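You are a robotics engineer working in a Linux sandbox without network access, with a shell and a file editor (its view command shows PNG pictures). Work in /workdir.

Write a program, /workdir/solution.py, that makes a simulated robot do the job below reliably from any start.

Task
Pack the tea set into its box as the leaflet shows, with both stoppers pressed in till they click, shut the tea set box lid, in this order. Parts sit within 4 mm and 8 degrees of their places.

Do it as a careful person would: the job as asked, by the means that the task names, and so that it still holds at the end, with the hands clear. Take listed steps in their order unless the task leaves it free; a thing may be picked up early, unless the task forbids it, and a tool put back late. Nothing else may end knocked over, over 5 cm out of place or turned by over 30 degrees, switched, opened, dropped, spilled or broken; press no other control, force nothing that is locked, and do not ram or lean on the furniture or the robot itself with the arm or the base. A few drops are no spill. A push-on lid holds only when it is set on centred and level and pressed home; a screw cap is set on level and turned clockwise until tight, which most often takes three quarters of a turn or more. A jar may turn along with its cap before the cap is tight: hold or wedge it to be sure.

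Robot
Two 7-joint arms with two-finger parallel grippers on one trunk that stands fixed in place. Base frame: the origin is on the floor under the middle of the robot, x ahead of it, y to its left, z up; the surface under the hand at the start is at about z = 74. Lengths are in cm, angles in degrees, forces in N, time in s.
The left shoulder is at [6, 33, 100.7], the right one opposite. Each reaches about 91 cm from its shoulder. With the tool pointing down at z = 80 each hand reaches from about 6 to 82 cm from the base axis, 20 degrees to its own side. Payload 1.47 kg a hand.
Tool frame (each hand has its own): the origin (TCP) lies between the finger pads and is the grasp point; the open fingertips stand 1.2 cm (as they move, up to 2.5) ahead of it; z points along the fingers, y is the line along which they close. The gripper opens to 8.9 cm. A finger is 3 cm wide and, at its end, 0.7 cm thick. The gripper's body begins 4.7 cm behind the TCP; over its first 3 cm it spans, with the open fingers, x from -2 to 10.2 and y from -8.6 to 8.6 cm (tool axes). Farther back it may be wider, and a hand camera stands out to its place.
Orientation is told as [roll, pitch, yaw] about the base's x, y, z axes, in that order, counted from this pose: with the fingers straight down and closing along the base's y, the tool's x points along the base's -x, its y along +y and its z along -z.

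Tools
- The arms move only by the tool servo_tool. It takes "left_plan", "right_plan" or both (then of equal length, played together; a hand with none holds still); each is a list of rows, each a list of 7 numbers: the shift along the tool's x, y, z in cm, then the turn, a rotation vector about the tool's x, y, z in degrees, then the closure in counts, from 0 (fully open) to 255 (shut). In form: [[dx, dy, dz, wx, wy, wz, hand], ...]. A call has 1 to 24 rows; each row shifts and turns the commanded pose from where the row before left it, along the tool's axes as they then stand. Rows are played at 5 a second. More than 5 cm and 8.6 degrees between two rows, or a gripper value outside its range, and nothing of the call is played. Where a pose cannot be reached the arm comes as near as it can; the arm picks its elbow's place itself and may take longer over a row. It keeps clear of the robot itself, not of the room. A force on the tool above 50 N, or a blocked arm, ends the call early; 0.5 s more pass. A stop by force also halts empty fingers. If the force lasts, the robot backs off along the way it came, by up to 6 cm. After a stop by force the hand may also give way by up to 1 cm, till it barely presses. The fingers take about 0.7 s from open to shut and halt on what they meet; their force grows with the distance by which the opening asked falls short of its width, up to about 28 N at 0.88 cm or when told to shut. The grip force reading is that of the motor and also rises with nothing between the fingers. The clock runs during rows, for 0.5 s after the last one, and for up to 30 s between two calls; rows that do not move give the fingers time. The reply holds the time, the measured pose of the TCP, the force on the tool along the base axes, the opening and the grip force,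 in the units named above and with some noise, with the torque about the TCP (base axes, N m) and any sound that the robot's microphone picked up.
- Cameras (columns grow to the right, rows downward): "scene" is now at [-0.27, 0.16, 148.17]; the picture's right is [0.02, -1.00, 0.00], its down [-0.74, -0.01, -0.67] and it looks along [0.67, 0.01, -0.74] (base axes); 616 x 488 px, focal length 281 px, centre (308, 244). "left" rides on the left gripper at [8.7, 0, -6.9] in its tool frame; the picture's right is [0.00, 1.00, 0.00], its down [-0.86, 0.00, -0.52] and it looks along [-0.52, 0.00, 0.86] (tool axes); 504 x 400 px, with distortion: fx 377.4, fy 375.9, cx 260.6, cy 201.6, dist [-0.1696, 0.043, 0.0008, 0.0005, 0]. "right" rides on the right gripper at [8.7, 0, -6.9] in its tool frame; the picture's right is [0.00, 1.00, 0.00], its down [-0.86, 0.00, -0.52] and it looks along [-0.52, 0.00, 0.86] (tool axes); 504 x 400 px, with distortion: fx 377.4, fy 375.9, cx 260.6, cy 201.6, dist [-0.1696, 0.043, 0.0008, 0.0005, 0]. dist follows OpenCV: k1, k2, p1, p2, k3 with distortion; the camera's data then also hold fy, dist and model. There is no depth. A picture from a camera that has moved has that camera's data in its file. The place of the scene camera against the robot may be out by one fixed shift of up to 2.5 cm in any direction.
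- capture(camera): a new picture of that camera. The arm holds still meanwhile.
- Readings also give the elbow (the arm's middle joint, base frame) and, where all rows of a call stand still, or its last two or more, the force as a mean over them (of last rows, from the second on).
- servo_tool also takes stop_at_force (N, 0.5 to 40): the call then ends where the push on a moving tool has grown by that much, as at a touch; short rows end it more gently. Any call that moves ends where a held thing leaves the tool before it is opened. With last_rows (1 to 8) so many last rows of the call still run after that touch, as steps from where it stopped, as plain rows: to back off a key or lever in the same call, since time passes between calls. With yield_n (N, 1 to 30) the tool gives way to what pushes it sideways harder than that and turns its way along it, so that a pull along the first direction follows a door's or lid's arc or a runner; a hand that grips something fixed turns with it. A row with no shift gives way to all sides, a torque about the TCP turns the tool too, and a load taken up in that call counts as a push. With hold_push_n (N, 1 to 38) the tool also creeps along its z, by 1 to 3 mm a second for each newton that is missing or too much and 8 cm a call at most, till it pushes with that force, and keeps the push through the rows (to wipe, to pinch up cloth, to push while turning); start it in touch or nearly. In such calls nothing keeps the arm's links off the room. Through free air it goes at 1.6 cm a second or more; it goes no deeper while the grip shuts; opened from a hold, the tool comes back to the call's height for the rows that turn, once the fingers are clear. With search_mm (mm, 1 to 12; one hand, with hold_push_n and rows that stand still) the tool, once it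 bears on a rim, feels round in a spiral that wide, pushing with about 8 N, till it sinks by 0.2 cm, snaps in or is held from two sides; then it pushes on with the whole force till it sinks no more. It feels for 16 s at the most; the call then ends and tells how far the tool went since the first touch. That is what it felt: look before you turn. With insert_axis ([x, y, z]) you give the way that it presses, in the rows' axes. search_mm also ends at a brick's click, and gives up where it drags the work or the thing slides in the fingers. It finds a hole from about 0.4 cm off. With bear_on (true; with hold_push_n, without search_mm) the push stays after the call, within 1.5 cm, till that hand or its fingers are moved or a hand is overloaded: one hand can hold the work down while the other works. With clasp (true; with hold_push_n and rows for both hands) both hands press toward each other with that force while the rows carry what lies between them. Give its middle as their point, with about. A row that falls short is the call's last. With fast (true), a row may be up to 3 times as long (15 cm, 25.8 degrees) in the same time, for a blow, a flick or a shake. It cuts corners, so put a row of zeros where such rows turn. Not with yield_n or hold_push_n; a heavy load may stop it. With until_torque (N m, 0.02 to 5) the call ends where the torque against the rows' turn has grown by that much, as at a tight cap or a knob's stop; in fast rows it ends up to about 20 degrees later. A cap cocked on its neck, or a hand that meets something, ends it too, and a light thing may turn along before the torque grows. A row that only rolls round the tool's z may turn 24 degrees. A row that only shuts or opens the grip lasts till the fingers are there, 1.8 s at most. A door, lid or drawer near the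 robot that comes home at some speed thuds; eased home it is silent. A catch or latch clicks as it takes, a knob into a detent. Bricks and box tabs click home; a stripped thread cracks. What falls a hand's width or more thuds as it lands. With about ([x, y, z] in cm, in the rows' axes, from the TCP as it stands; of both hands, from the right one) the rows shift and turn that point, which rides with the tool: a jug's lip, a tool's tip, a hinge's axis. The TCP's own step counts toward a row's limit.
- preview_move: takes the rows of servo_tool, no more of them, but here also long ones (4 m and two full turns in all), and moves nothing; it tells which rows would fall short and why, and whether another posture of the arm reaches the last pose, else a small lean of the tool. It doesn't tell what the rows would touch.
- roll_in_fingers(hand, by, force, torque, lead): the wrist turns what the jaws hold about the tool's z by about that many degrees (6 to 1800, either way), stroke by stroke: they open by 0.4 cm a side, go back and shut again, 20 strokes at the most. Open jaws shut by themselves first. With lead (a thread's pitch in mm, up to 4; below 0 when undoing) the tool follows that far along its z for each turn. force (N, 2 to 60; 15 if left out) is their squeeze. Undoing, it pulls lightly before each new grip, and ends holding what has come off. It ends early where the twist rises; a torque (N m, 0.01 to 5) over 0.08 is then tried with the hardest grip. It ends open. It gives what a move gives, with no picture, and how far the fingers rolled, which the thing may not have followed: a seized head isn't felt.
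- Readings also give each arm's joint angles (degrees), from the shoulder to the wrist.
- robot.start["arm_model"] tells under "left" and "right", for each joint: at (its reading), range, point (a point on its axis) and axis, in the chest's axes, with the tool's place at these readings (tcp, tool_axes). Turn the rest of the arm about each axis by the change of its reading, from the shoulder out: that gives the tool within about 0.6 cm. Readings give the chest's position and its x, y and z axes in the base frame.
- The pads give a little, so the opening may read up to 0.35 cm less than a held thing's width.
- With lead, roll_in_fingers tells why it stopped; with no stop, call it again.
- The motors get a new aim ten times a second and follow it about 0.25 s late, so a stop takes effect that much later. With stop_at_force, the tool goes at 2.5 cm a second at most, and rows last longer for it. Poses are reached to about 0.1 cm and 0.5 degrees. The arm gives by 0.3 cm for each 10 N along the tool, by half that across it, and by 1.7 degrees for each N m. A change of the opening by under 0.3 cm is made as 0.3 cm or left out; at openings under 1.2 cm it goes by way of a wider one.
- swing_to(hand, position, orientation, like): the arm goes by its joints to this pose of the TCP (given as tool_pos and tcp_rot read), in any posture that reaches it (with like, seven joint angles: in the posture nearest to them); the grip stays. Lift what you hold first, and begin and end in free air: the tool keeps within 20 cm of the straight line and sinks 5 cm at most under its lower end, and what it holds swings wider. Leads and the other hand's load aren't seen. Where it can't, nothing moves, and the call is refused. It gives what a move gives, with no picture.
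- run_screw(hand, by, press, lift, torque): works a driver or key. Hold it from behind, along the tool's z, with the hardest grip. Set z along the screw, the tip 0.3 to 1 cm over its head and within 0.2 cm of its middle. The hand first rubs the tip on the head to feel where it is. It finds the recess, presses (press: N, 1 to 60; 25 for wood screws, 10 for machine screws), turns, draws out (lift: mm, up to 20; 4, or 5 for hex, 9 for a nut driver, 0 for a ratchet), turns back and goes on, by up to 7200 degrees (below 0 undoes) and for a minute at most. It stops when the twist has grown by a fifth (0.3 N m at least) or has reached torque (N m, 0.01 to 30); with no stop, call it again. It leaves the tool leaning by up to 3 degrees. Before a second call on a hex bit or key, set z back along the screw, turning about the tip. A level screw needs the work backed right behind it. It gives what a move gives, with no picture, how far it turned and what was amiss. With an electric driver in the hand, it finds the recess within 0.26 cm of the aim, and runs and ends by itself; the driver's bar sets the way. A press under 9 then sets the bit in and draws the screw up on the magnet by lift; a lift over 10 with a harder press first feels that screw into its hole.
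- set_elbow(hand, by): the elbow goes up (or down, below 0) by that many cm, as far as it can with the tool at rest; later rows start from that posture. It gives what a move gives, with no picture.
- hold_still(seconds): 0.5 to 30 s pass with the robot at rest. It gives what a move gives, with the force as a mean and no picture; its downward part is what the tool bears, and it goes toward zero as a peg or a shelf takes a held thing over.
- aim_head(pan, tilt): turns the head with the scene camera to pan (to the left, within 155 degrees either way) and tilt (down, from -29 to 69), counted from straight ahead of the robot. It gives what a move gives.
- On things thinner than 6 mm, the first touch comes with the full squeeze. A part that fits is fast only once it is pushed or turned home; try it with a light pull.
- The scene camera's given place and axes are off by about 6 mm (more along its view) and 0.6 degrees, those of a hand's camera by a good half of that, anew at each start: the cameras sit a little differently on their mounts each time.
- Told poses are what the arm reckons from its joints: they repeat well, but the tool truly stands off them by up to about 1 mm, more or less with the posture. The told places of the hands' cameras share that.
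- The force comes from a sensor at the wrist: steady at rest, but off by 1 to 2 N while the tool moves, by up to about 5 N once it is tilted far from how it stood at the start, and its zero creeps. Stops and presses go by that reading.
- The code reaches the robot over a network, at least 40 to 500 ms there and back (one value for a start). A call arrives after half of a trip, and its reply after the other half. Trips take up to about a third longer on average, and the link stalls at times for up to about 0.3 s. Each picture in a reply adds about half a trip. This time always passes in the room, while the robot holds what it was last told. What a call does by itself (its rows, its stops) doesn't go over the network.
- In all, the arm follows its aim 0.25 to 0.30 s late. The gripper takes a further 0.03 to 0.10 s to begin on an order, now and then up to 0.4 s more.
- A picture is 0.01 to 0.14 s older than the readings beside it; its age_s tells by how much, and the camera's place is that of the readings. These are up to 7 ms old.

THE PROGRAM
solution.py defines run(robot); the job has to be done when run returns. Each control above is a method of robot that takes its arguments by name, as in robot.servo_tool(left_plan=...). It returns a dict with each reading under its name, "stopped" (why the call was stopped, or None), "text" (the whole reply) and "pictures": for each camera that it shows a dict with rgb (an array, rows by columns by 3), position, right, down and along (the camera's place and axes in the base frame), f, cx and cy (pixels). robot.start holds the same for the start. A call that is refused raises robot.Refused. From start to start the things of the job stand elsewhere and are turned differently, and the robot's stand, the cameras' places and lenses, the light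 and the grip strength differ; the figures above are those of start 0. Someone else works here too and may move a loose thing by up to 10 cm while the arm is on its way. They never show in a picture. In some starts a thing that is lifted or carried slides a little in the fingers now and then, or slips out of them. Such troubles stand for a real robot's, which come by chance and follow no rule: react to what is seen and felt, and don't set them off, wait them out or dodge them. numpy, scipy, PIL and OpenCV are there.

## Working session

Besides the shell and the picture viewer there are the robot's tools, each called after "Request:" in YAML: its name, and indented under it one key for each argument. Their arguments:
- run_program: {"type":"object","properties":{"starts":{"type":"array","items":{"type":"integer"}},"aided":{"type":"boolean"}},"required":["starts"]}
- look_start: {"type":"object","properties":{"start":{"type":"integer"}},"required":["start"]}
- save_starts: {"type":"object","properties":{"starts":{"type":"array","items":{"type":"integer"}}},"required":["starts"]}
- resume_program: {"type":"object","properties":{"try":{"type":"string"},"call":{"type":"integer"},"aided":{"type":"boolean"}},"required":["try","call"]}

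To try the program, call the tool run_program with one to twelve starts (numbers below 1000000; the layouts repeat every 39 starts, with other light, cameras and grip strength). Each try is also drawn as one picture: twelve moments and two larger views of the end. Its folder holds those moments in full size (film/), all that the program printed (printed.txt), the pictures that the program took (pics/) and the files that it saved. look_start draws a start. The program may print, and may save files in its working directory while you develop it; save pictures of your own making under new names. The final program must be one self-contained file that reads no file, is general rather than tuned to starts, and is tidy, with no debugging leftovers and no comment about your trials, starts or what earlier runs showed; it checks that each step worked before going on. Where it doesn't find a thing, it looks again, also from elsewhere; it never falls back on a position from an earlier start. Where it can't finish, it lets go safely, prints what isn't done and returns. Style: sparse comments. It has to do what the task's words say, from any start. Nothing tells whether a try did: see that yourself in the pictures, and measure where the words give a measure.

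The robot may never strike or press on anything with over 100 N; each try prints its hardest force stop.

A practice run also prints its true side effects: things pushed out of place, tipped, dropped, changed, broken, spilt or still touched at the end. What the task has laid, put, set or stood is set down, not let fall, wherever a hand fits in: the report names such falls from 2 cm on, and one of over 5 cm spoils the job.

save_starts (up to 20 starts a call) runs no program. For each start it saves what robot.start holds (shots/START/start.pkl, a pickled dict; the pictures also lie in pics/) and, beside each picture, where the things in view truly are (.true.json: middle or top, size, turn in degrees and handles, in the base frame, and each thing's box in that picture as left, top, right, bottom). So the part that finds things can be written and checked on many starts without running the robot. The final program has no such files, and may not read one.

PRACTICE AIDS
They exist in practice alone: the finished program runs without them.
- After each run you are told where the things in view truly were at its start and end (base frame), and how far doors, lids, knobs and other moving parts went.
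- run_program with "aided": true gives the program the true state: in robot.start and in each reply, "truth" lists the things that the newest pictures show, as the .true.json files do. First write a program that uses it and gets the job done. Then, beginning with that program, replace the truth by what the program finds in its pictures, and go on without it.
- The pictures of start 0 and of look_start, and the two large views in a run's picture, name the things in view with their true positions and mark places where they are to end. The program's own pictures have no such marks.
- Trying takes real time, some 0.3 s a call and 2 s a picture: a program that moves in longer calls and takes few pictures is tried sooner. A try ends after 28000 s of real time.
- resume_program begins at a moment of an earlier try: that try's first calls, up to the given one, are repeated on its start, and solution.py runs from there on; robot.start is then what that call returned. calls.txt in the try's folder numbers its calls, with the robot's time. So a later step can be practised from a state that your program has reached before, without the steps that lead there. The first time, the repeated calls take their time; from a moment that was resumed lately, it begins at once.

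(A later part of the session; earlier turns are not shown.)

```bash
cd /workdir; sed -n 331,640p src/g_job.py
```

```text
        """Fit a part that is in the box. Gives the share of its edges that agree."""
        kind = part.kind
        self.refit_box(view)
        view = view.but(solids=view.solids + [cuboid(self.world.box, (-HALF_X, HALF_X), (-HALF_Y, HALF_Y), (0, FOAM))])
        part.pose, agree = fit_part(view, kind, part.pose, (0.3, 0.3, rise, 2, 2, 4 * (kind is SCOOP)), (0.5, 0.25, 0.12))
        if len(kind.marks) and kind is not POT_LID:
            turned, clarity = turn_of(view, kind, part.pose)
            part.pose = turned if clarity > 0.15 else part.pose
        return agree

    def sits_well(self, view, part):
        """Whether a packed part is as the leaflet shows."""
        agree = self.measure(view, part, 0.12)
        off = inverse(self.world.seat_pose(part.seat)) @ part.pose
        return (agree > 0.4 and norm(off[:3, 3]) < 0.4 and lean_of(off) < (1.5 if part.kind is SCOOP else 5)
                and abs(wrap(yaw_of(off), part.kind.period or 1)) < 6)

    def carry(self, way):
        try:
            self.go(way.arm, shifted(way.put, UP * HOVER))
        except Mishap:
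            if way.arm.holds_load():
                self.planner.setbacks.append((way.arm, way.put))
            raise

    def pack(self, part, seat):
        way = self.reach_for(part, self.world.seat_pose(seat))
        self.take(part, way)
        self.carry(way)
        part = self.put(way, seat)
        if not self.sits_well(self.look(way.arm), part) and part.kind not in STOPPERS:
            part.seat, part.trust, part.pose[2, 3] = None, 1.0, self.world.seat_pose(seat)[2, 3]
            raise Mishap(f'the {part.kind.name} does not sit well')

    def stage(self, part, seat):
        """Move the part to a place on the table from which it can be packed."""
        if way := self.planner.righting(part, self.free_arms()):
            self.travel(way.arm, shifted(way.take, UP * HOVER), part.gape)
        elif (target := self.planner.staging(part, self.free_arms(), seat)) is not None:
            way = self.reach_for(part, target)
        else:
            return self.tow(part)
        self.take(part, way)
        self.carry(way)
        self.set_down(way.arm, part, way.put)
        return True

    def tow(self, part):
        """Pull and turn a scoop that cannot be gripped as it lies."""
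        planner, world, arms = self.planner, self.world, self.free_arms()
        if not planner.towing(part, arms):
            return False
        world.note(self.close_up(part.at))
        for _ in range(4):
            part = next(iter(world.loose(SCOOP)), None)
            if not (plan := part and planner.taking_cost(part, arms) == np.inf and planner.towing(part, arms)):
                break
            arm, states = plan
            self.travel(arm, states[0], 0)
            on_top = arm.line(states[1], 0.4, stop_at_force=2)
            lift = arm.state[2] - states[1, 2] - 0.35 if on_top else 0
            if arm.follow(tool_frame(shifted(states[1:], UP * lift)), stop_at_force=12):
                planner.setbacks.append((arm, states[1]))
            arm.line(shifted(arm.state, UP * 3))
            world.forget(part, 14)
            world.note(self.close_up(part.at))
        return True

    def set_down(self, arm, part, goal):
        arm.line(shifted(goal, UP * 1.5), 1.0)
        arm.line(goal, 0.25, stop_at_force=3)
        pose = arm.pose @ arm.load.pose
        if part.toppled:
            arm.let_go()
            return self.seek(arm, replace(part, pose=pose))
        part.pose = frame([*pose[:2, 3], TABLE], yaw_of(pose) if part.kind.period else 0)
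        part.weight = part.turn_weight = 0
        part.trust = 1.0
        self.release(arm, part)
        self.world.note(self.look(arm))

    # The lid

    def take_lid(self, move):
        arm, world, move.shy, move.give = move.arm, self.world, 0, np.zeros(2)
        self.travel(arm, backed_off(move.state(world.box, world.angle), HOVER), TAB_GAPE)
        self.refit_box(self.look(arm))
        state = move.state(world.box, world.angle)
        arm.align(backed_off(state, 2.5))
        move.idle = arm.read('wrist_force')
        if arm.line(state, 0.5, stop_at_force=3):
            move.shy = min(norm((arm.state - state)[:3]) + 0.2, 0.7)
            arm.line(move.state(world.box, world.angle), 0.5, stop_at_force=3)
        if norm((arm.state - state)[:3]) < 0.9:
            arm.grip(TAB_WIDTH - 0.4)
        if abs(arm.read('opening') - TAB_WIDTH) > 0.2:
            self.planner.setbacks.append((arm, state))
            self.lose_lid(arm, 'the fingers missed the tab of the lid')

    def swing_lid(self, move):
        world, arm, end = self.world, move.arm, move.angles[-1]
        angles = np.linspace(world.angle, np.clip(end, 4, LID_OPEN - 2), 2 + int(abs(end - world.angle) / 4))[1:]
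        for stretch in np.array_split(angles, (len(angles) + 3) // 4):
            stopped = arm.follow(tool_frame([move.state(world.box, angle) for angle in stretch]))
            world.angle = stretch[-1]
            if stopped or abs(arm.read('opening') - TAB_WIDTH) > 0.2:
                self.lose_lid(arm, f'the lid got away from the hand: {stopped}')
            # The box is light, so the hand yields to any pull in the lid's plane.
            pull = (arm.read('wrist_force') - move.idle) @ lid_frame(world.box, world.angle)[:3, :2]
            move.give = move.give + np.clip(YIELDING * pull, -0.3, 0.3)
        world.angle = end
        self.planner.holds = {arm: arm.balls(arm.posture)}
        if end == 0:
            arm.follow(tool_frame([move.state(world.box, angle) for angle in np.linspace(3.6, -0.8, 16)]), stop_at_force=7)
            if arm.state[2] > move.state(world.box, 2.8)[2]:
                self.lose_lid(arm, 'something keeps the lid from shutting')

    def lose_lid(self, arm, reason):
        self.world.in_doubt = True
        self.let_lid_go(arm)
        raise Mishap(reason)

    def let_lid_go(self, arm):
        arm.grip(TAB_GAPE)
        self.planner.holds = {}
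        arm.line(backed_off(arm.state, HOVER), 1.0)

    def lead_lid(self, moves):
        """Play the moves; the hand keeps hold where the lid would not stand by itself."""
        for move in moves:
            if move.arm not in self.planner.holds:
                self.take_lid(move)
            self.swing_lid(move)
            if move.angles[-1] in (0, LID_POISED, LID_OPEN):
                self.let_lid_go(move.arm)

    @contextmanager
    def lid_lowered(self, moves):
        self.lead_lid(moves)
        self.lowering = moves
        yield
        self.raise_lid()

    def raise_lid(self):
        if self.lowering:
            for arm in self.free_arms():
                self.attempt(self.park, arm)
            moves, self.lowering = self.lowering, []
            self.lead_lid([move.reversed() for move in moves[::-1]])

    def seat_for(self, part):
        return next((seat for seat in self.world.empty_seats() if seat.kind is part.kind), None)

    def clear_behind_lid(self, wanted):
        """Lower the lid and fetch what stands behind it."""
        planner, world = self.planner, self.world
        blocked = [part for part in world.loose() if part is wanted
                   or (part.sure and self.seat_for(part) and planner.taking_cost(part, self.arms) == np.inf)]
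        options = []
        for moves, angle, holds in planner.lowerings():
            with planner.supposing(angle, holds):
                costs = {part: planner.taking_cost(part, self.free_arms()) for part in blocked}
                if (planner.staging(wanted, self.free_arms(), self.seat_for(wanted)) is not None
                        or planner.towing(wanted, self.free_arms()) or planner.righting(wanted, self.free_arms())):
                    effort = sum(min(cost, 5) for cost in costs.values()) + sum(move.cost + 2 for move in moves)
                    options.append((effort, moves, costs))
        if options:
            _, moves, costs = min(options, key=lambda option: option[0])
            with self.lid_lowered(moves):
                for part in sorted(blocked, key=costs.get):
                    if part in world.parts and self.stage(part, self.seat_for(part)) and part not in world.parts:
                        for towed in world.loose(SCOOP):
                            self.stage(towed, self.seat_for(towed))
        return bool(options)

    def bring_lid_to(self, angle):
        self.raise_lid()
        if self.world.in_doubt:
            self.check_box()
        if abs(self.world.angle - angle) > 6:
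            moves = self.planner.lid_moves(self.arms, angle)
            if not moves:
                raise Mishap('no grip on the lid')
            self.lead_lid(moves)
            self.check_box()
            if self.world.angle != angle:
                raise Mishap('the lid did not stay where it was led')

    # The whole

    def find(self, kind):
        """Loose parts of this kind; looks for them if none is known."""
        world = self.world

        def known():
            return any(part.sure for part in world.loose(kind))

        if not self.survey(known):
            lowest = {tuple(holds): moves for moves, _, holds in list(self.planner.lowerings())[::-1]}
            for moves in sorted(lowest.values(), key=len):
                if not known():
                    with self.lid_lowered(moves):
                        self.survey(known)
        if not self.survey(known, 2) and not self.examine(kind, self.fell.get(kind, world.box[:3, 3])):
            world.seen[:] = 0
            self.survey(known)
        return [part for part in world.loose(kind) if part.sure] or world.loose(kind)

    def fill(self, seat):
        parts = self.find(seat.kind)
        if not parts:
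            raise Mishap(f'no {seat.kind.name} was found')
        if inside := [part for part in parts if not self.world.on_table(part.at)]:
            parts = inside
            self.resettings[seat] += 1
            if self.resettings[seat] > RESETTINGS and not parts[0].toppled:
                parts[0].seat = seat
                return
        ways = {part: way for part in parts if (way := self.planner.way(part, self.world.seat_pose(seat), self.arms))}
        if ways:
            self.pack(min(ways, key=lambda part: ways[part].cost), seat)
        elif not any(self.stage(part, seat) or self.clear_behind_lid(part) for part in parts):
            raise Mishap(f'the {seat.kind.name} cannot be reached')

    def recover(self, arm):
        """Empty the hand: set its part back where it was taken, or look for one that has slipped out."""
        if arm.load is None:
            return
        part, way = self.origins[arm]
        if arm.holds_load():
            with suppress(Mishap):
                self.go(arm, shifted(way.take, UP * HOVER))
                return self.set_down(arm, part, way.take)
        if arm.holds_load():
            arm.line(shifted(arm.state, UP * (way.take[2] - arm.state[2])), 0.5, stop_at_force=3)
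            return self.release(arm, replace(part, pose=arm.pose @ arm.load.pose))
        lost, arm.load = replace(part, pose=arm.pose @ arm.load.pose), None
        self.seek(arm, lost)

    def seek(self, arm, lost):
        """See where and how a part has come to rest that was last known in this hand."""
        world, self.fell[lost.kind], self.recent = self.world, lost.at, []
        world.forget(lost, 20)
        arm.line(shifted(arm.state, UP * 5))
        self.close_up(np.array([*lost.at[:2], TABLE + FOAM]), 30)
        self.examine(lost.kind, lost.at)

    def examine(self, kind, near):
        """Look from several sides at what could be a fallen part. Gives whether it was found."""
        world = self.world
        points = sorted(world.strays(self.recent, kind), key=lambda point: norm(point - near))
        for _ in range(3):
            if not points:
                break
            point, views = points[0], []
            points = [other for other in points if norm(other - point) > 3]
            for _ in range(3):
                views.append(self.close_up(point + 2 * UP, 21, views))
            pose, match = any_way_up(views, kind, point, world.on_table(point))
            if match > 0.33:
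                part = Part(kind, pose, {kind: 1e3}, 1.0)
                world.parts = [other for other in world.parts if other.seat or not within(other.at, [part])] + [part]
                world.note(views[0])
                return True
        return False

    def attempt(self, step, *arguments):
        """Whether the step went through. If not, the hands are emptied."""
        try:
            step(*arguments)
        except (Mishap, self.robot.Refused) as mishap:
            print(f'Setback: {mishap}')
            for arm in self.arms:
                with suppress(Mishap, self.robot.Refused):
                    self.recover(arm)
            return False
        return True

    def work(self):
        world, tries = self.world, Counter()
        if not any(self.attempt(self.prepare) for _ in range(2)):
            return
        self.attempt(self.survey, lambda: not world.missing())
        for limit in (6, 10):
            while seat := next((seat for seat in world.empty_seats() if tries[seat] < limit and world.ready_for(seat)), None):
                tries[seat] += 1
                if self.attempt(self.bring_lid_to, LID_OPEN):
                    self.attempt(self.fill, seat)
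        for _ in range(0 if world.empty_seats() else 5):
            self.attempt(self.bring_lid_to, 0)

    def finish(self):
        """Let go of everything, take the hands away and tell what is not done."""
        for arm in self.arms:
            self.attempt(self.recover, arm)
        self.attempt(self.raise_lid)
        for arm in self.arms:
            self.attempt(self.park, arm)
        undone = [f'the {seat.kind.name} is not packed' for seat in self.world.empty_seats()]
        undone += [f'the {seat.kind.name} may not sit right' for seat, count in self.resettings.items() if count > RESETTINGS]
        undone += ['the lid is not shut'] * bool(self.world.angle or self.world.in_doubt)
        print('Not done: ' + '; '.join(undone) if undone else 'The tea set is packed and the lid is shut.')


def run(robot):
    packer = Packer(robot)
    try:
        packer.work()
    finally:
        packer.finish()
```

```bash
cd /workdir; cat dev/b5.py; cat dev/resume.py; cat dev/trace.py; ls runs/039_start48; head -c 3000 runs/039_start48/trace.txt
```

```text
def body(pk, w, robot):
    _LIMIT.update(prints=14, pics=330)
    w.parts = [p for p in w.parts if not p.toppled]; w.seen[:] = 0
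    Packer.prepare = lambda s: None
    pk.work(); pk.finish()
# resume.py RUN CALL [BODY.py]: solution.py that takes up the state of that moment
from replay import *
import sys,base64,zlib
run_,call=sys.argv[1],int(sys.argv[2]);pk,P=state_at(run_,call);w=pk.world
s=int(run_.split('start')[1]);st=pickle.load(open(f'/workdir/shots/{s%39}/start.pkl','rb'))
last={h:[p for p in P if p['side']==h and (p['n']<=call or 'calibrate' not in p['who'])][-1] for h in SIDES}
last={h:([p for p in P if p['side']==h and p['eye'].any()] or [last[h]])[0] for h in SIDES}
p=[q for q in P if q['n']<=call][-1]
sc=next(q for q in (pics(os.environ['BASE']) if 'BASE' in os.environ else P) if q['side']=='scene');b=find_box(View(sc['pic'],np.median(View(sc['pic']).tone[...,:2],(0,1))))[0]
D=dict(model=st['arm_model'],world={k:getattr(w,k) for k in 'box angle standing room front left leaflet seen bare clutter'.split()},parts=p['parts'],
  arms={h:(last[h]['eye'],last[h]['balance']) for h in SIDES},head=P[min(11,len(P)-1)]['box'][:3,3]-b[:3,3])
text='''
import pickle, base64, zlib
_D = pickle.loads(zlib.decompress(base64.b64decode(%r)))
def _restore(pk):
    K = {k.name: k for k in KINDS}
    pk.world.__dict__.update(_D['world']); pk.head_error = _D['head']
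    pk.world.parts = [Part(K[k], T, {K[k]: 100}, 1.0, 10, 1, None if i is None else SEATS[i]) for k, T, i in _D['parts']]
    for a in pk.arms:
        a.eye, a.balance = _D['arms'][a.side]; a.wide_view = a.look(); a.opening = OPEN if a.read('opening') > 8.7 else float(a.read('opening'))
    pk.arms[0].wide_view.covered[:] = pk.arms[1].wide_view.covered[:] = _open_cover(pk.arms[0])
def _open_cover(a):
    v = a.wide_view.but(covered=0 * a.wide_view.covered); b = finger_balls(OPEN); v.cover_balls(apply(a.pose, b[:, :3]), b[:, 3] + 0.15); return v.covered
Packer.prepare = _restore
_run1 = run
def run(robot):
    robot.start.setdefault('arm_model', _D['model'])
    %s
'''%(base64.b64encode(zlib.compress(pickle.dumps(D))),'_run1(robot)' if len(sys.argv)<4 else 'pk = Packer(robot); pk.prepare(); body(pk, pk.world, robot)')
open('/workdir/solution.py','w').write(SRC+text+(open(sys.argv[3]).read() if len(sys.argv)>3 else '')+open('trace.py').read())


# ---- development tracing
import pickle, traceback, sys, time
_LOG, _PICS, _TXT = [], [], []
np.set_printoptions(precision=2, suppress=True, linewidth=200)
def _say(*a): _TXT.append(' '.join(str(x) for x in a))
def _elbow(h, out):
    a = copy.copy(next(a for a in _P.arms if a.side == h)); a.reading = out
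    return np.round(out[h + '_elbow'] - a.chain.forward(a.chain.solve(a.state[None])[0])[2][0, 3]).astype(int)
class _Robot:
    def __init__(s, r): s.r, s.start, s.Refused, s.n, s.clock, s.truth = r, r.start, r.Refused, 0, 0, []
    def __getattr__(s, name):
        def call(**k):
            out = getattr(s.r, name)(**k); s.n += 1; s.clock = out.get('clock', s.clock)
            who = [f.name for f in traceback.extract_stack()[:-1] if f.name not in ('w', '<module>', 'run', 'work', 'play', 'follow', '_run0') and 'solution' in f.filename][-4:]
            if len(_PICS) >= _LIMIT['pics']: raise _Abort
            if name == 'capture':
                p = dict(out['pictures'][k['camera']]); p['rgb'] = cv2.imencode('.png', p['rgb'])[1]
                arm = next((a for a in _P.arms if a.side == k['camera']), None); s.truth = out.get('truth', [])
                _PICS.append(dict(n=s.n, who=who, pic=p, side=k['camera'], truth=s.truth, tool=arm and arm.pose, opening=arm and float(arm.read('opening')), eye=arm and arm.eye.copy(), balance=arm and arm.balance.copy(),
                                  box=_P.world.box.copy(), angle=_P.world.angle, load=arm and arm.load and (arm.load.kind.name, arm.load.pose.copy()), parts=[(q.kind.name, q.pose.copy(), q.seat and SEATS.index(q.seat)) for q in _P.world.parts]))
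                _say(s.n, 'PIC', len(_PICS) - 1, k['camera'], '>'.join(who))
            else:
                h = k.get('hand') or ('left' if 'left_plan' in k else 'right')
                heard = [l for l in out['text'].splitlines() if l.startswith('heard')]
                _say(s.n, '%.0f' % s.clock, h[0], '>'.join(who), len(k.get(h + '_plan', [])), np.array(out[h + '_tool_pos']), np.array(out[h + '_tcp_rot']), 'F', np.array(out[h + '_wrist_force']), 'o', out[h + '_opening'], out[h + '_grip_force'], 'J', np.round(out[h + '_joint angles']).astype(int), 'M', np.array(out[h + '_moment']), *heard, (out['stopped'] or '')[:90])
            return out
        return call
def _wrap(name):
    f = globals()[name]
    def w(view, *a, **k):
        r = f(view, *a, **k)
        caller = sys._getframe(1).f_code.co_name
        if caller not in ('fit_part', 'judge', 'find_pockets', 'turn_of', 'any_way_up'):
            T0 = a[1] if name != 'find_pockets' else a[0]; B = k.get('axes', a[5] if len(a) > 5 else None); B = T0 if B is None else B
            _say('   ', caller, getattr(a[0], 'name', 'box'), 'agree %.2f' % r[1], 'd', twist(inverse(B) @ r[0] @ inverse(T0) @ B)[:3], 'rot', B[:3, :3].T @ Rotation.from_matrix(r[0][:3, :3] @ T0[:3, :3].T).as_rotvec(degrees=True))
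        return r
    globals()[name] = w
for _n in ('fit', 'fit_part', 'find_pockets'): _wrap(_n)
_judge = judge
def judge(view, guesses):
    o = _judge(view, guesses)
    if sys._getframe(1).f_code.co_name == 'inspect': _say('    judge', [(v.kind.name, round(float(v.score), 2), round(float(v.shown), 2), (v.pose - guesses[0][1])[:2, 3].round(2).tolist()) for v in o])
    return o
_print = print
class _Abort(BaseException): pass
_LIMIT = dict(pics=150, prints=10)
_NP = [0]
def print(*a):
    _say('!!', *a); _print('[%d]' % _P.robot.n, *a); _NP[0] += 1
    if _NP[0] == _LIMIT['prints']: _LIMIT['pics'] = 0; raise _Abort
def _true(part):
    tr = _P.robot.truth; box = [t for t in tr if t['name'] == 'tea set box']; key = part.kind.name.split()[-1]
    ts = [t for t in tr if t['name'].endswith(key)]
    if not ts: return None
    t = min(ts, key=lambda t: norm(np.array(t['centre']) - apply(part.pose, (0, 0, part.kind.height / 2))))
    ref = _P.world.seat_pose(part.seat) if part.seat else part.pose
    be = np.r_[np.array(box[0]['centre'][:2]) - _P.world.box[:2, 3], 0] if box else np.zeros(3)
    d = (np.array(t['centre']) - be * bool(part.seat) - apply(ref, (-0.75 * (part.kind is POT), 0, part.kind.height / 2))) @ ref[:3, :3]
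    return None if norm(d) > 3 else ('true', d.round(2).tolist(), 'yaw', round(wrap(t['yaw'] - yaw_of(ref), part.kind.period or 1e-9)), 'tilt', t.get('tilt'), 'box', be[:2].round(2).tolist())
def _meth(cls, name, show):
    f = getattr(cls, name)
    def w(self, *a, **k):
        r = f(self, *a, **k); _say('  ##', name, show(self, a, r)); return r
    setattr(cls, name, w)
_meth(Packer, 'calibrate', lambda s, a, r: (a[0].eye, a[0].balance, s.world.box[:3, 3], round(yaw_of(s.world.box), 2)))
_meth(World, 'note', lambda s, a, r: 'missing ' + ','.join(k.name for k in s.missing().elements()) + ' | extra ' + ','.join(k.name for k in (Counter(p.kind for p in s.parts) - Counter(q.kind for q in SEATS)).elements()))
_meth(Packer, 'reach_for', lambda s, a, r: (a[0].kind.name, a[0].at, round(yaw_of(a[0].pose)), r.arm.side, r.take, r.put, r.short, _true(a[0])))
_meth(Packer, 'feel_down', lambda s, a, r: (r, round(a[0].state[2] - a[1][2], 2)))
_meth(Packer, 'check_box', lambda s, a, r: (s.world.angle, s.world.box[:2, 3], yaw_of(s.world.box)))
_meth(Packer, 'seek', lambda s, a, r: (a[1].kind.name, a[1].at, [(t['name'], t['centre'], t.get('tilt')) for t in s.robot.truth if t.get('tilt', 0) > 3 or norm(np.array(t['centre'][:2]) - a[1].at[:2]) < 6]))
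_any = any_way_up
def any_way_up(views, kind, point, level):
    T, m = _any(views, kind, point, level); _say('  ## any_way_up', kind.name, level, 'match %.2f lean %.0f dir %.0f' % (m, lean_of(T), bearing(T[:3, 2])), apply(T, UP * kind.height / 2)); return T, m
_meth(Packer, 'sits_well', lambda s, a, r: (a[1].kind.name, bool(r), twist(inverse(s.world.seat_pose(a[1].seat)) @ a[1].pose), _true(a[1])))
_Packer = Packer
def Packer(robot):
    global _P
    _P = _Packer(robot); return _P
_run0 = run
def run(robot):
    t0 = time.process_time()
    try: _run0(_Robot(robot))
    except _Abort: _print('aborted')
    except Exception: _print(traceback.format_exc()[-350:]); _say(traceback.format_exc())
    finally:
        open('trace.txt', 'w').write('\n'.join(_TXT)); pickle.dump(_PICS, open('pics.pkl', 'wb'))
        np.savez_compressed('map.npz', seen=_P.world.seen, bare=_P.world.bare, clutter=_P.world.clutter)
        _print('calls', _P.robot.n, 'pics', len(_PICS), 'cpu %.0f' % (time.process_time() - t0))
calls.txt
film
film.png
map.npz
pics
pics.pkl
printed.txt
solution.py
trace.txt
1 PIC 0 left _restore>look
2 PIC 1 right _restore>look
3 PIC 2 left <genexpr>>attempt>_restore>look
4 PIC 3 right <genexpr>>attempt>_restore>look
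!! Setback: the white caddy cannot be reached
!! Setback: the white caddy cannot be reached
!! Setback: the white caddy cannot be reached
!! Setback: the white caddy cannot be reached
!! Setback: the white caddy cannot be reached
!! Setback: the white caddy cannot be reached
!! Setback: the black caddy cannot be reached
!! Setback: the black caddy cannot be reached
!! Setback: the black caddy cannot be reached
!! Setback: the black caddy cannot be reached
!! Setback: the black caddy cannot be reached
!! Setback: the black caddy cannot be reached
!! Setback: the pitcher cannot be reached
!! Setback: the pitcher cannot be reached
```

View /workdir/runs/039_start48/film.png

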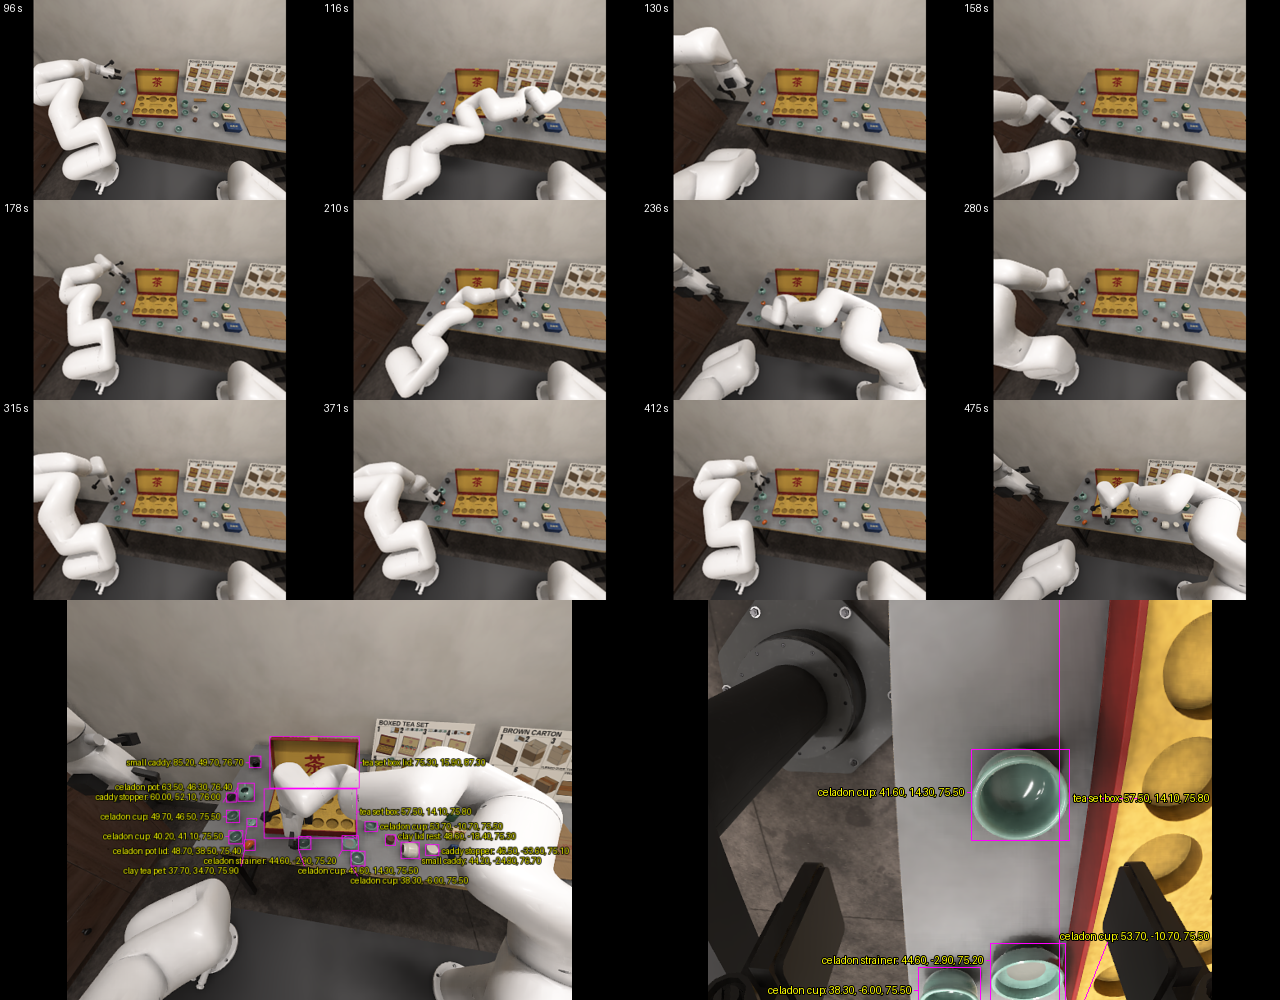

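```bash
cd /workdir/dev; cat ed.py; cat > c12.py <<'EOF'
from ed import *
sub(G,"""        elif not any(self.stage(part, seat) or self.clear_behind_lid(part) for part in parts):
            raise Mishap(f'the {seat.kind.name} cannot be reached')""",
"""        elif not any(self.stage(part, seat) or self.clear_behind_lid(part) for part in parts):
            self.survey(lambda: False)
            raise Mishap(f'the {seat.kind.name} cannot be reached')""")
EOF
./py c12.py; sed -i 's/    Packer.prepare = /    _Packer.prepare = /' b5.py; ./build.sh; BASE=029_start48 ; ls ../runs | grep start48; cat build.sh; cat replay.py
```

```text
def sub(f,a,b,n=1):
    f='/workdir/'+f; s=open(f).read(); assert s.count(a)>=1,(f,a); open(f,'w').write(s.replace(a,b,n))
def cut(f,a,b,new):
    f='/workdir/'+f; s=open(f).read(); i=s.index(a); j=s.index(b,i+1) if b else len(s); open(f,'w').write(s[:i]+new+s[j:])
A,B,C,D,E,F,G,T='src/a_models.py src/b_arm.py src/c_vision.py src/d_scene.py src/e_world.py src/f_plan.py src/g_job.py dev/trace.py'.split()
029_start48
037_start48
039_start48
#!/bin/sh
cd /workdir; cat src/*.py > solution.py; [ "$1" = final ] || cat dev/trace.py >> solution.py; python3 -c "import ast;ast.parse(open('solution.py').read())"
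import os
# rebuild the planner's state at a call of a run
from pics import *
import re,os
K={k.name:k for k in KINDS}
class Fake:
    def __init__(s,st): s.start=st
def state_at(run,call):
    d=glob.glob(f'/workdir/runs/{run}*')[0];s=int(d.split('start')[1]);P=pics(run);p=[q for q in P if q['n']<=call][-1]
    pk=Packer(Fake(pickle.load(open(f'/workdir/shots/{s%39}/start.pkl','rb'))));w=pk.world
    sc=next(q for q in (pics(os.environ['BASE']) if 'BASE' in os.environ else P) if q['side']=='scene');w.box=P[min(11,len(P)-1)]['box'];scene=View(sc['pic'],np.median(View(sc['pic']).tone[...,:2],(0,1)))
    b=find_box(scene)[0];scene.pose=frame(w.box[:3,3]-b[:3,3])@scene.told;w.furnish(scene);w.box=p['box'];w.angle=p['angle']
    w.parts=[Part(K[k],T,seat=None if i is None else SEATS[i],trust=1) for k,T,i in p['parts']]
    m=np.load(d+'/map.npz');w.seen,w.bare,w.clutter=m['seen'],m['bare'],m['clutter']
    for l in open(d+'/trace.txt'):
        m=re.match(r'(\d+) \d+ ([lr]) \S+ \d+ \[(.*?)\] \[(.*?)\] F .* o (\S+) .* J \[(.*?)\]',l)
        if m and int(m[1])<=call:
            a=pk.arms[m[2]=='r'];f=lambda t:[float(x) for x in t.split()];r=dict(a.reading)
            r.update({a.side+'_tool_pos':f(m[3]),a.side+'_tcp_rot':f(m[4]),a.side+'_opening':float(m[5]),a.side+'_joint angles':f(m[6])});a.reading=r;a.opening=float(m[5]);a.aimed=a.pose
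    return pk,P
```

```bash
cd /workdir/dev; BASE=029_start48 ./py resume.py 037_start48 202 b5.py; tail -c 300 ../solution.py | head -3; grep -n "_Packer.prepare" ../solution.py
```

```text
        open('trace.txt', 'w').write('\n'.join(_TXT)); pickle.dump(_PICS, open('pics.pkl', 'wb'))
        np.savez_compressed('map.npz', seen=_P.world.seen, bare=_P.world.bare, clutter=_P.world.clutter)
        _print('calls', _P.robot.n, 'pics', len(_PICS), 'cpu %.0f' % (time.process_time() - t0))
2277:    _Packer.prepare = lambda s: None
```

Request:
resume_program:
  try: "037_start48"
  call: 243
  aided: true

```text
start 48: the program ran to its end; ended at 1930 s after 771 calls; force stops 0; side effects: none; picture: runs/040_start48/film.png
truly, at the start (base frame, cm): tea set box middle [57.5, 14.1, 75.8], turned -84.0 degrees; celadon pot middle [69.9, 49.6, 76.4], turned -159.0 degrees; celadon pot lid middle [48.7, 38.5, 75.4], turned 166.0 degrees; celadon pitcher middle [62.3, -10.3, 76.6], turned -85.0 degrees; celadon strainer middle [55.5, -34.0, 75.2], turned -69.0 degrees; small caddy middle [39.0, 30.7, 76.5], turned 64.0 degrees; small caddy middle [58.3, -18.5, 76.5], turned 2.0 degrees; celadon cup middle [40.2, 41.1, 75.5], turned 11.0 degrees; celadon cup middle [39.7, 21.0, 75.5], turned 81.0 degrees; celadon cup middle [79.5, 34.6, 75.5], turned -143.0 degrees; celadon cup middle [38.3, -6.0, 75.5], turned -56.0 degrees; celadon cup middle [53.7, -10.7, 75.5], turned 103.0 degrees; celadon cup middle [40.1, 7.9, 75.5], turned 90.0 degrees; clay tea pet middle [56.2, 43.4, 75.4], turned -117.0 degrees; clay lid rest middle [48.6, -18.4, 75.3], turned 151.0 degrees; bamboo scoop middle [70.3, -24.4, 74.7], turned 96.0 degrees
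truly, at the end (base frame, cm): tea set box middle [55.5, 15.0, 75.8], turned -83.0 degrees; celadon pot middle [63.5, 46.3, 76.4], turned -157.0 degrees; celadon pot lid middle [48.7, 38.5, 75.4], turned 166.0 degrees; celadon pitcher middle [63.3, -24.8, 76.8], turned 3.0 degrees; celadon strainer middle [43.6, -3.0, 75.2], turned -98.0 degrees; small caddy middle [85.2, 49.7, 76.7], turned 120.0 degrees; small caddy middle [44.2, -24.8, 76.7], turned 180.0 degrees; celadon cup middle [40.2, 41.1, 75.5], turned 11.0 degrees; celadon cup middle [41.6, 14.3, 75.5], turned 61.0 degrees; celadon cup middle [79.5, 34.6, 75.5], turned -143.0 degrees; celadon cup middle [38.3, -6.0, 75.5], turned -56.0 degrees; celadon cup middle [53.7, -10.7, 75.5], turned 103.0 degrees; celadon cup middle [49.7, 46.5, 75.5], turned -5.0 degrees; clay tea pet middle [37.7, 34.7, 75.9], turned 129.0 degrees; clay lid rest middle [48.6, -18.4, 75.3], turned 151.0 degrees; bamboo scoop middle [70.3, -24.4, 74.7], turned 96.0 degrees
truly, parts that move: tea set box lid turns from 0 (shut) to 108 (open) degrees: 108 at the start, 108 to 108 on the way, 108 at the end
[114] Setback: the box is not where it was
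[129] Setback: the lid got away from the hand: stopped in row 5 (left hand): the held thing left the tool; the commanded pose is now the measured one
[144] Setback: the lid got away from the hand: stopped in row 5 (left hand): the held thing left the tool; the commanded pose is now the measured one
[159] Setback: the lid got away from the hand: stopped in row 5 (left hand): the held thing left the tool; the commanded pose is now the measured one
[174] Setback: the lid got away from the hand: stopped in row 5 (left hand): the held thing left the tool; the commanded pose is now the measured one
[279] Setback: no hand can get a close look
[343] Setback: no hand can get a close look
[452] Setback: no black caddy was found
[551] Setback: no hand can get a close look
[614] Setback: no hand can get a close look
[682] Setback: no hand can get a close look
[741] Setback: the box is not where it was
[756] Setback: the lid got away from the hand: stopped in row 5 (left hand): the held thing left the tool; the commanded pose is now the measured one
[771] Setback: the lid got away from the hand: stopped in row 5 (left hand): the held thing left the tool; the commanded pose is now the measured one
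aborted
calls 771 pics 152 cpu 137
```

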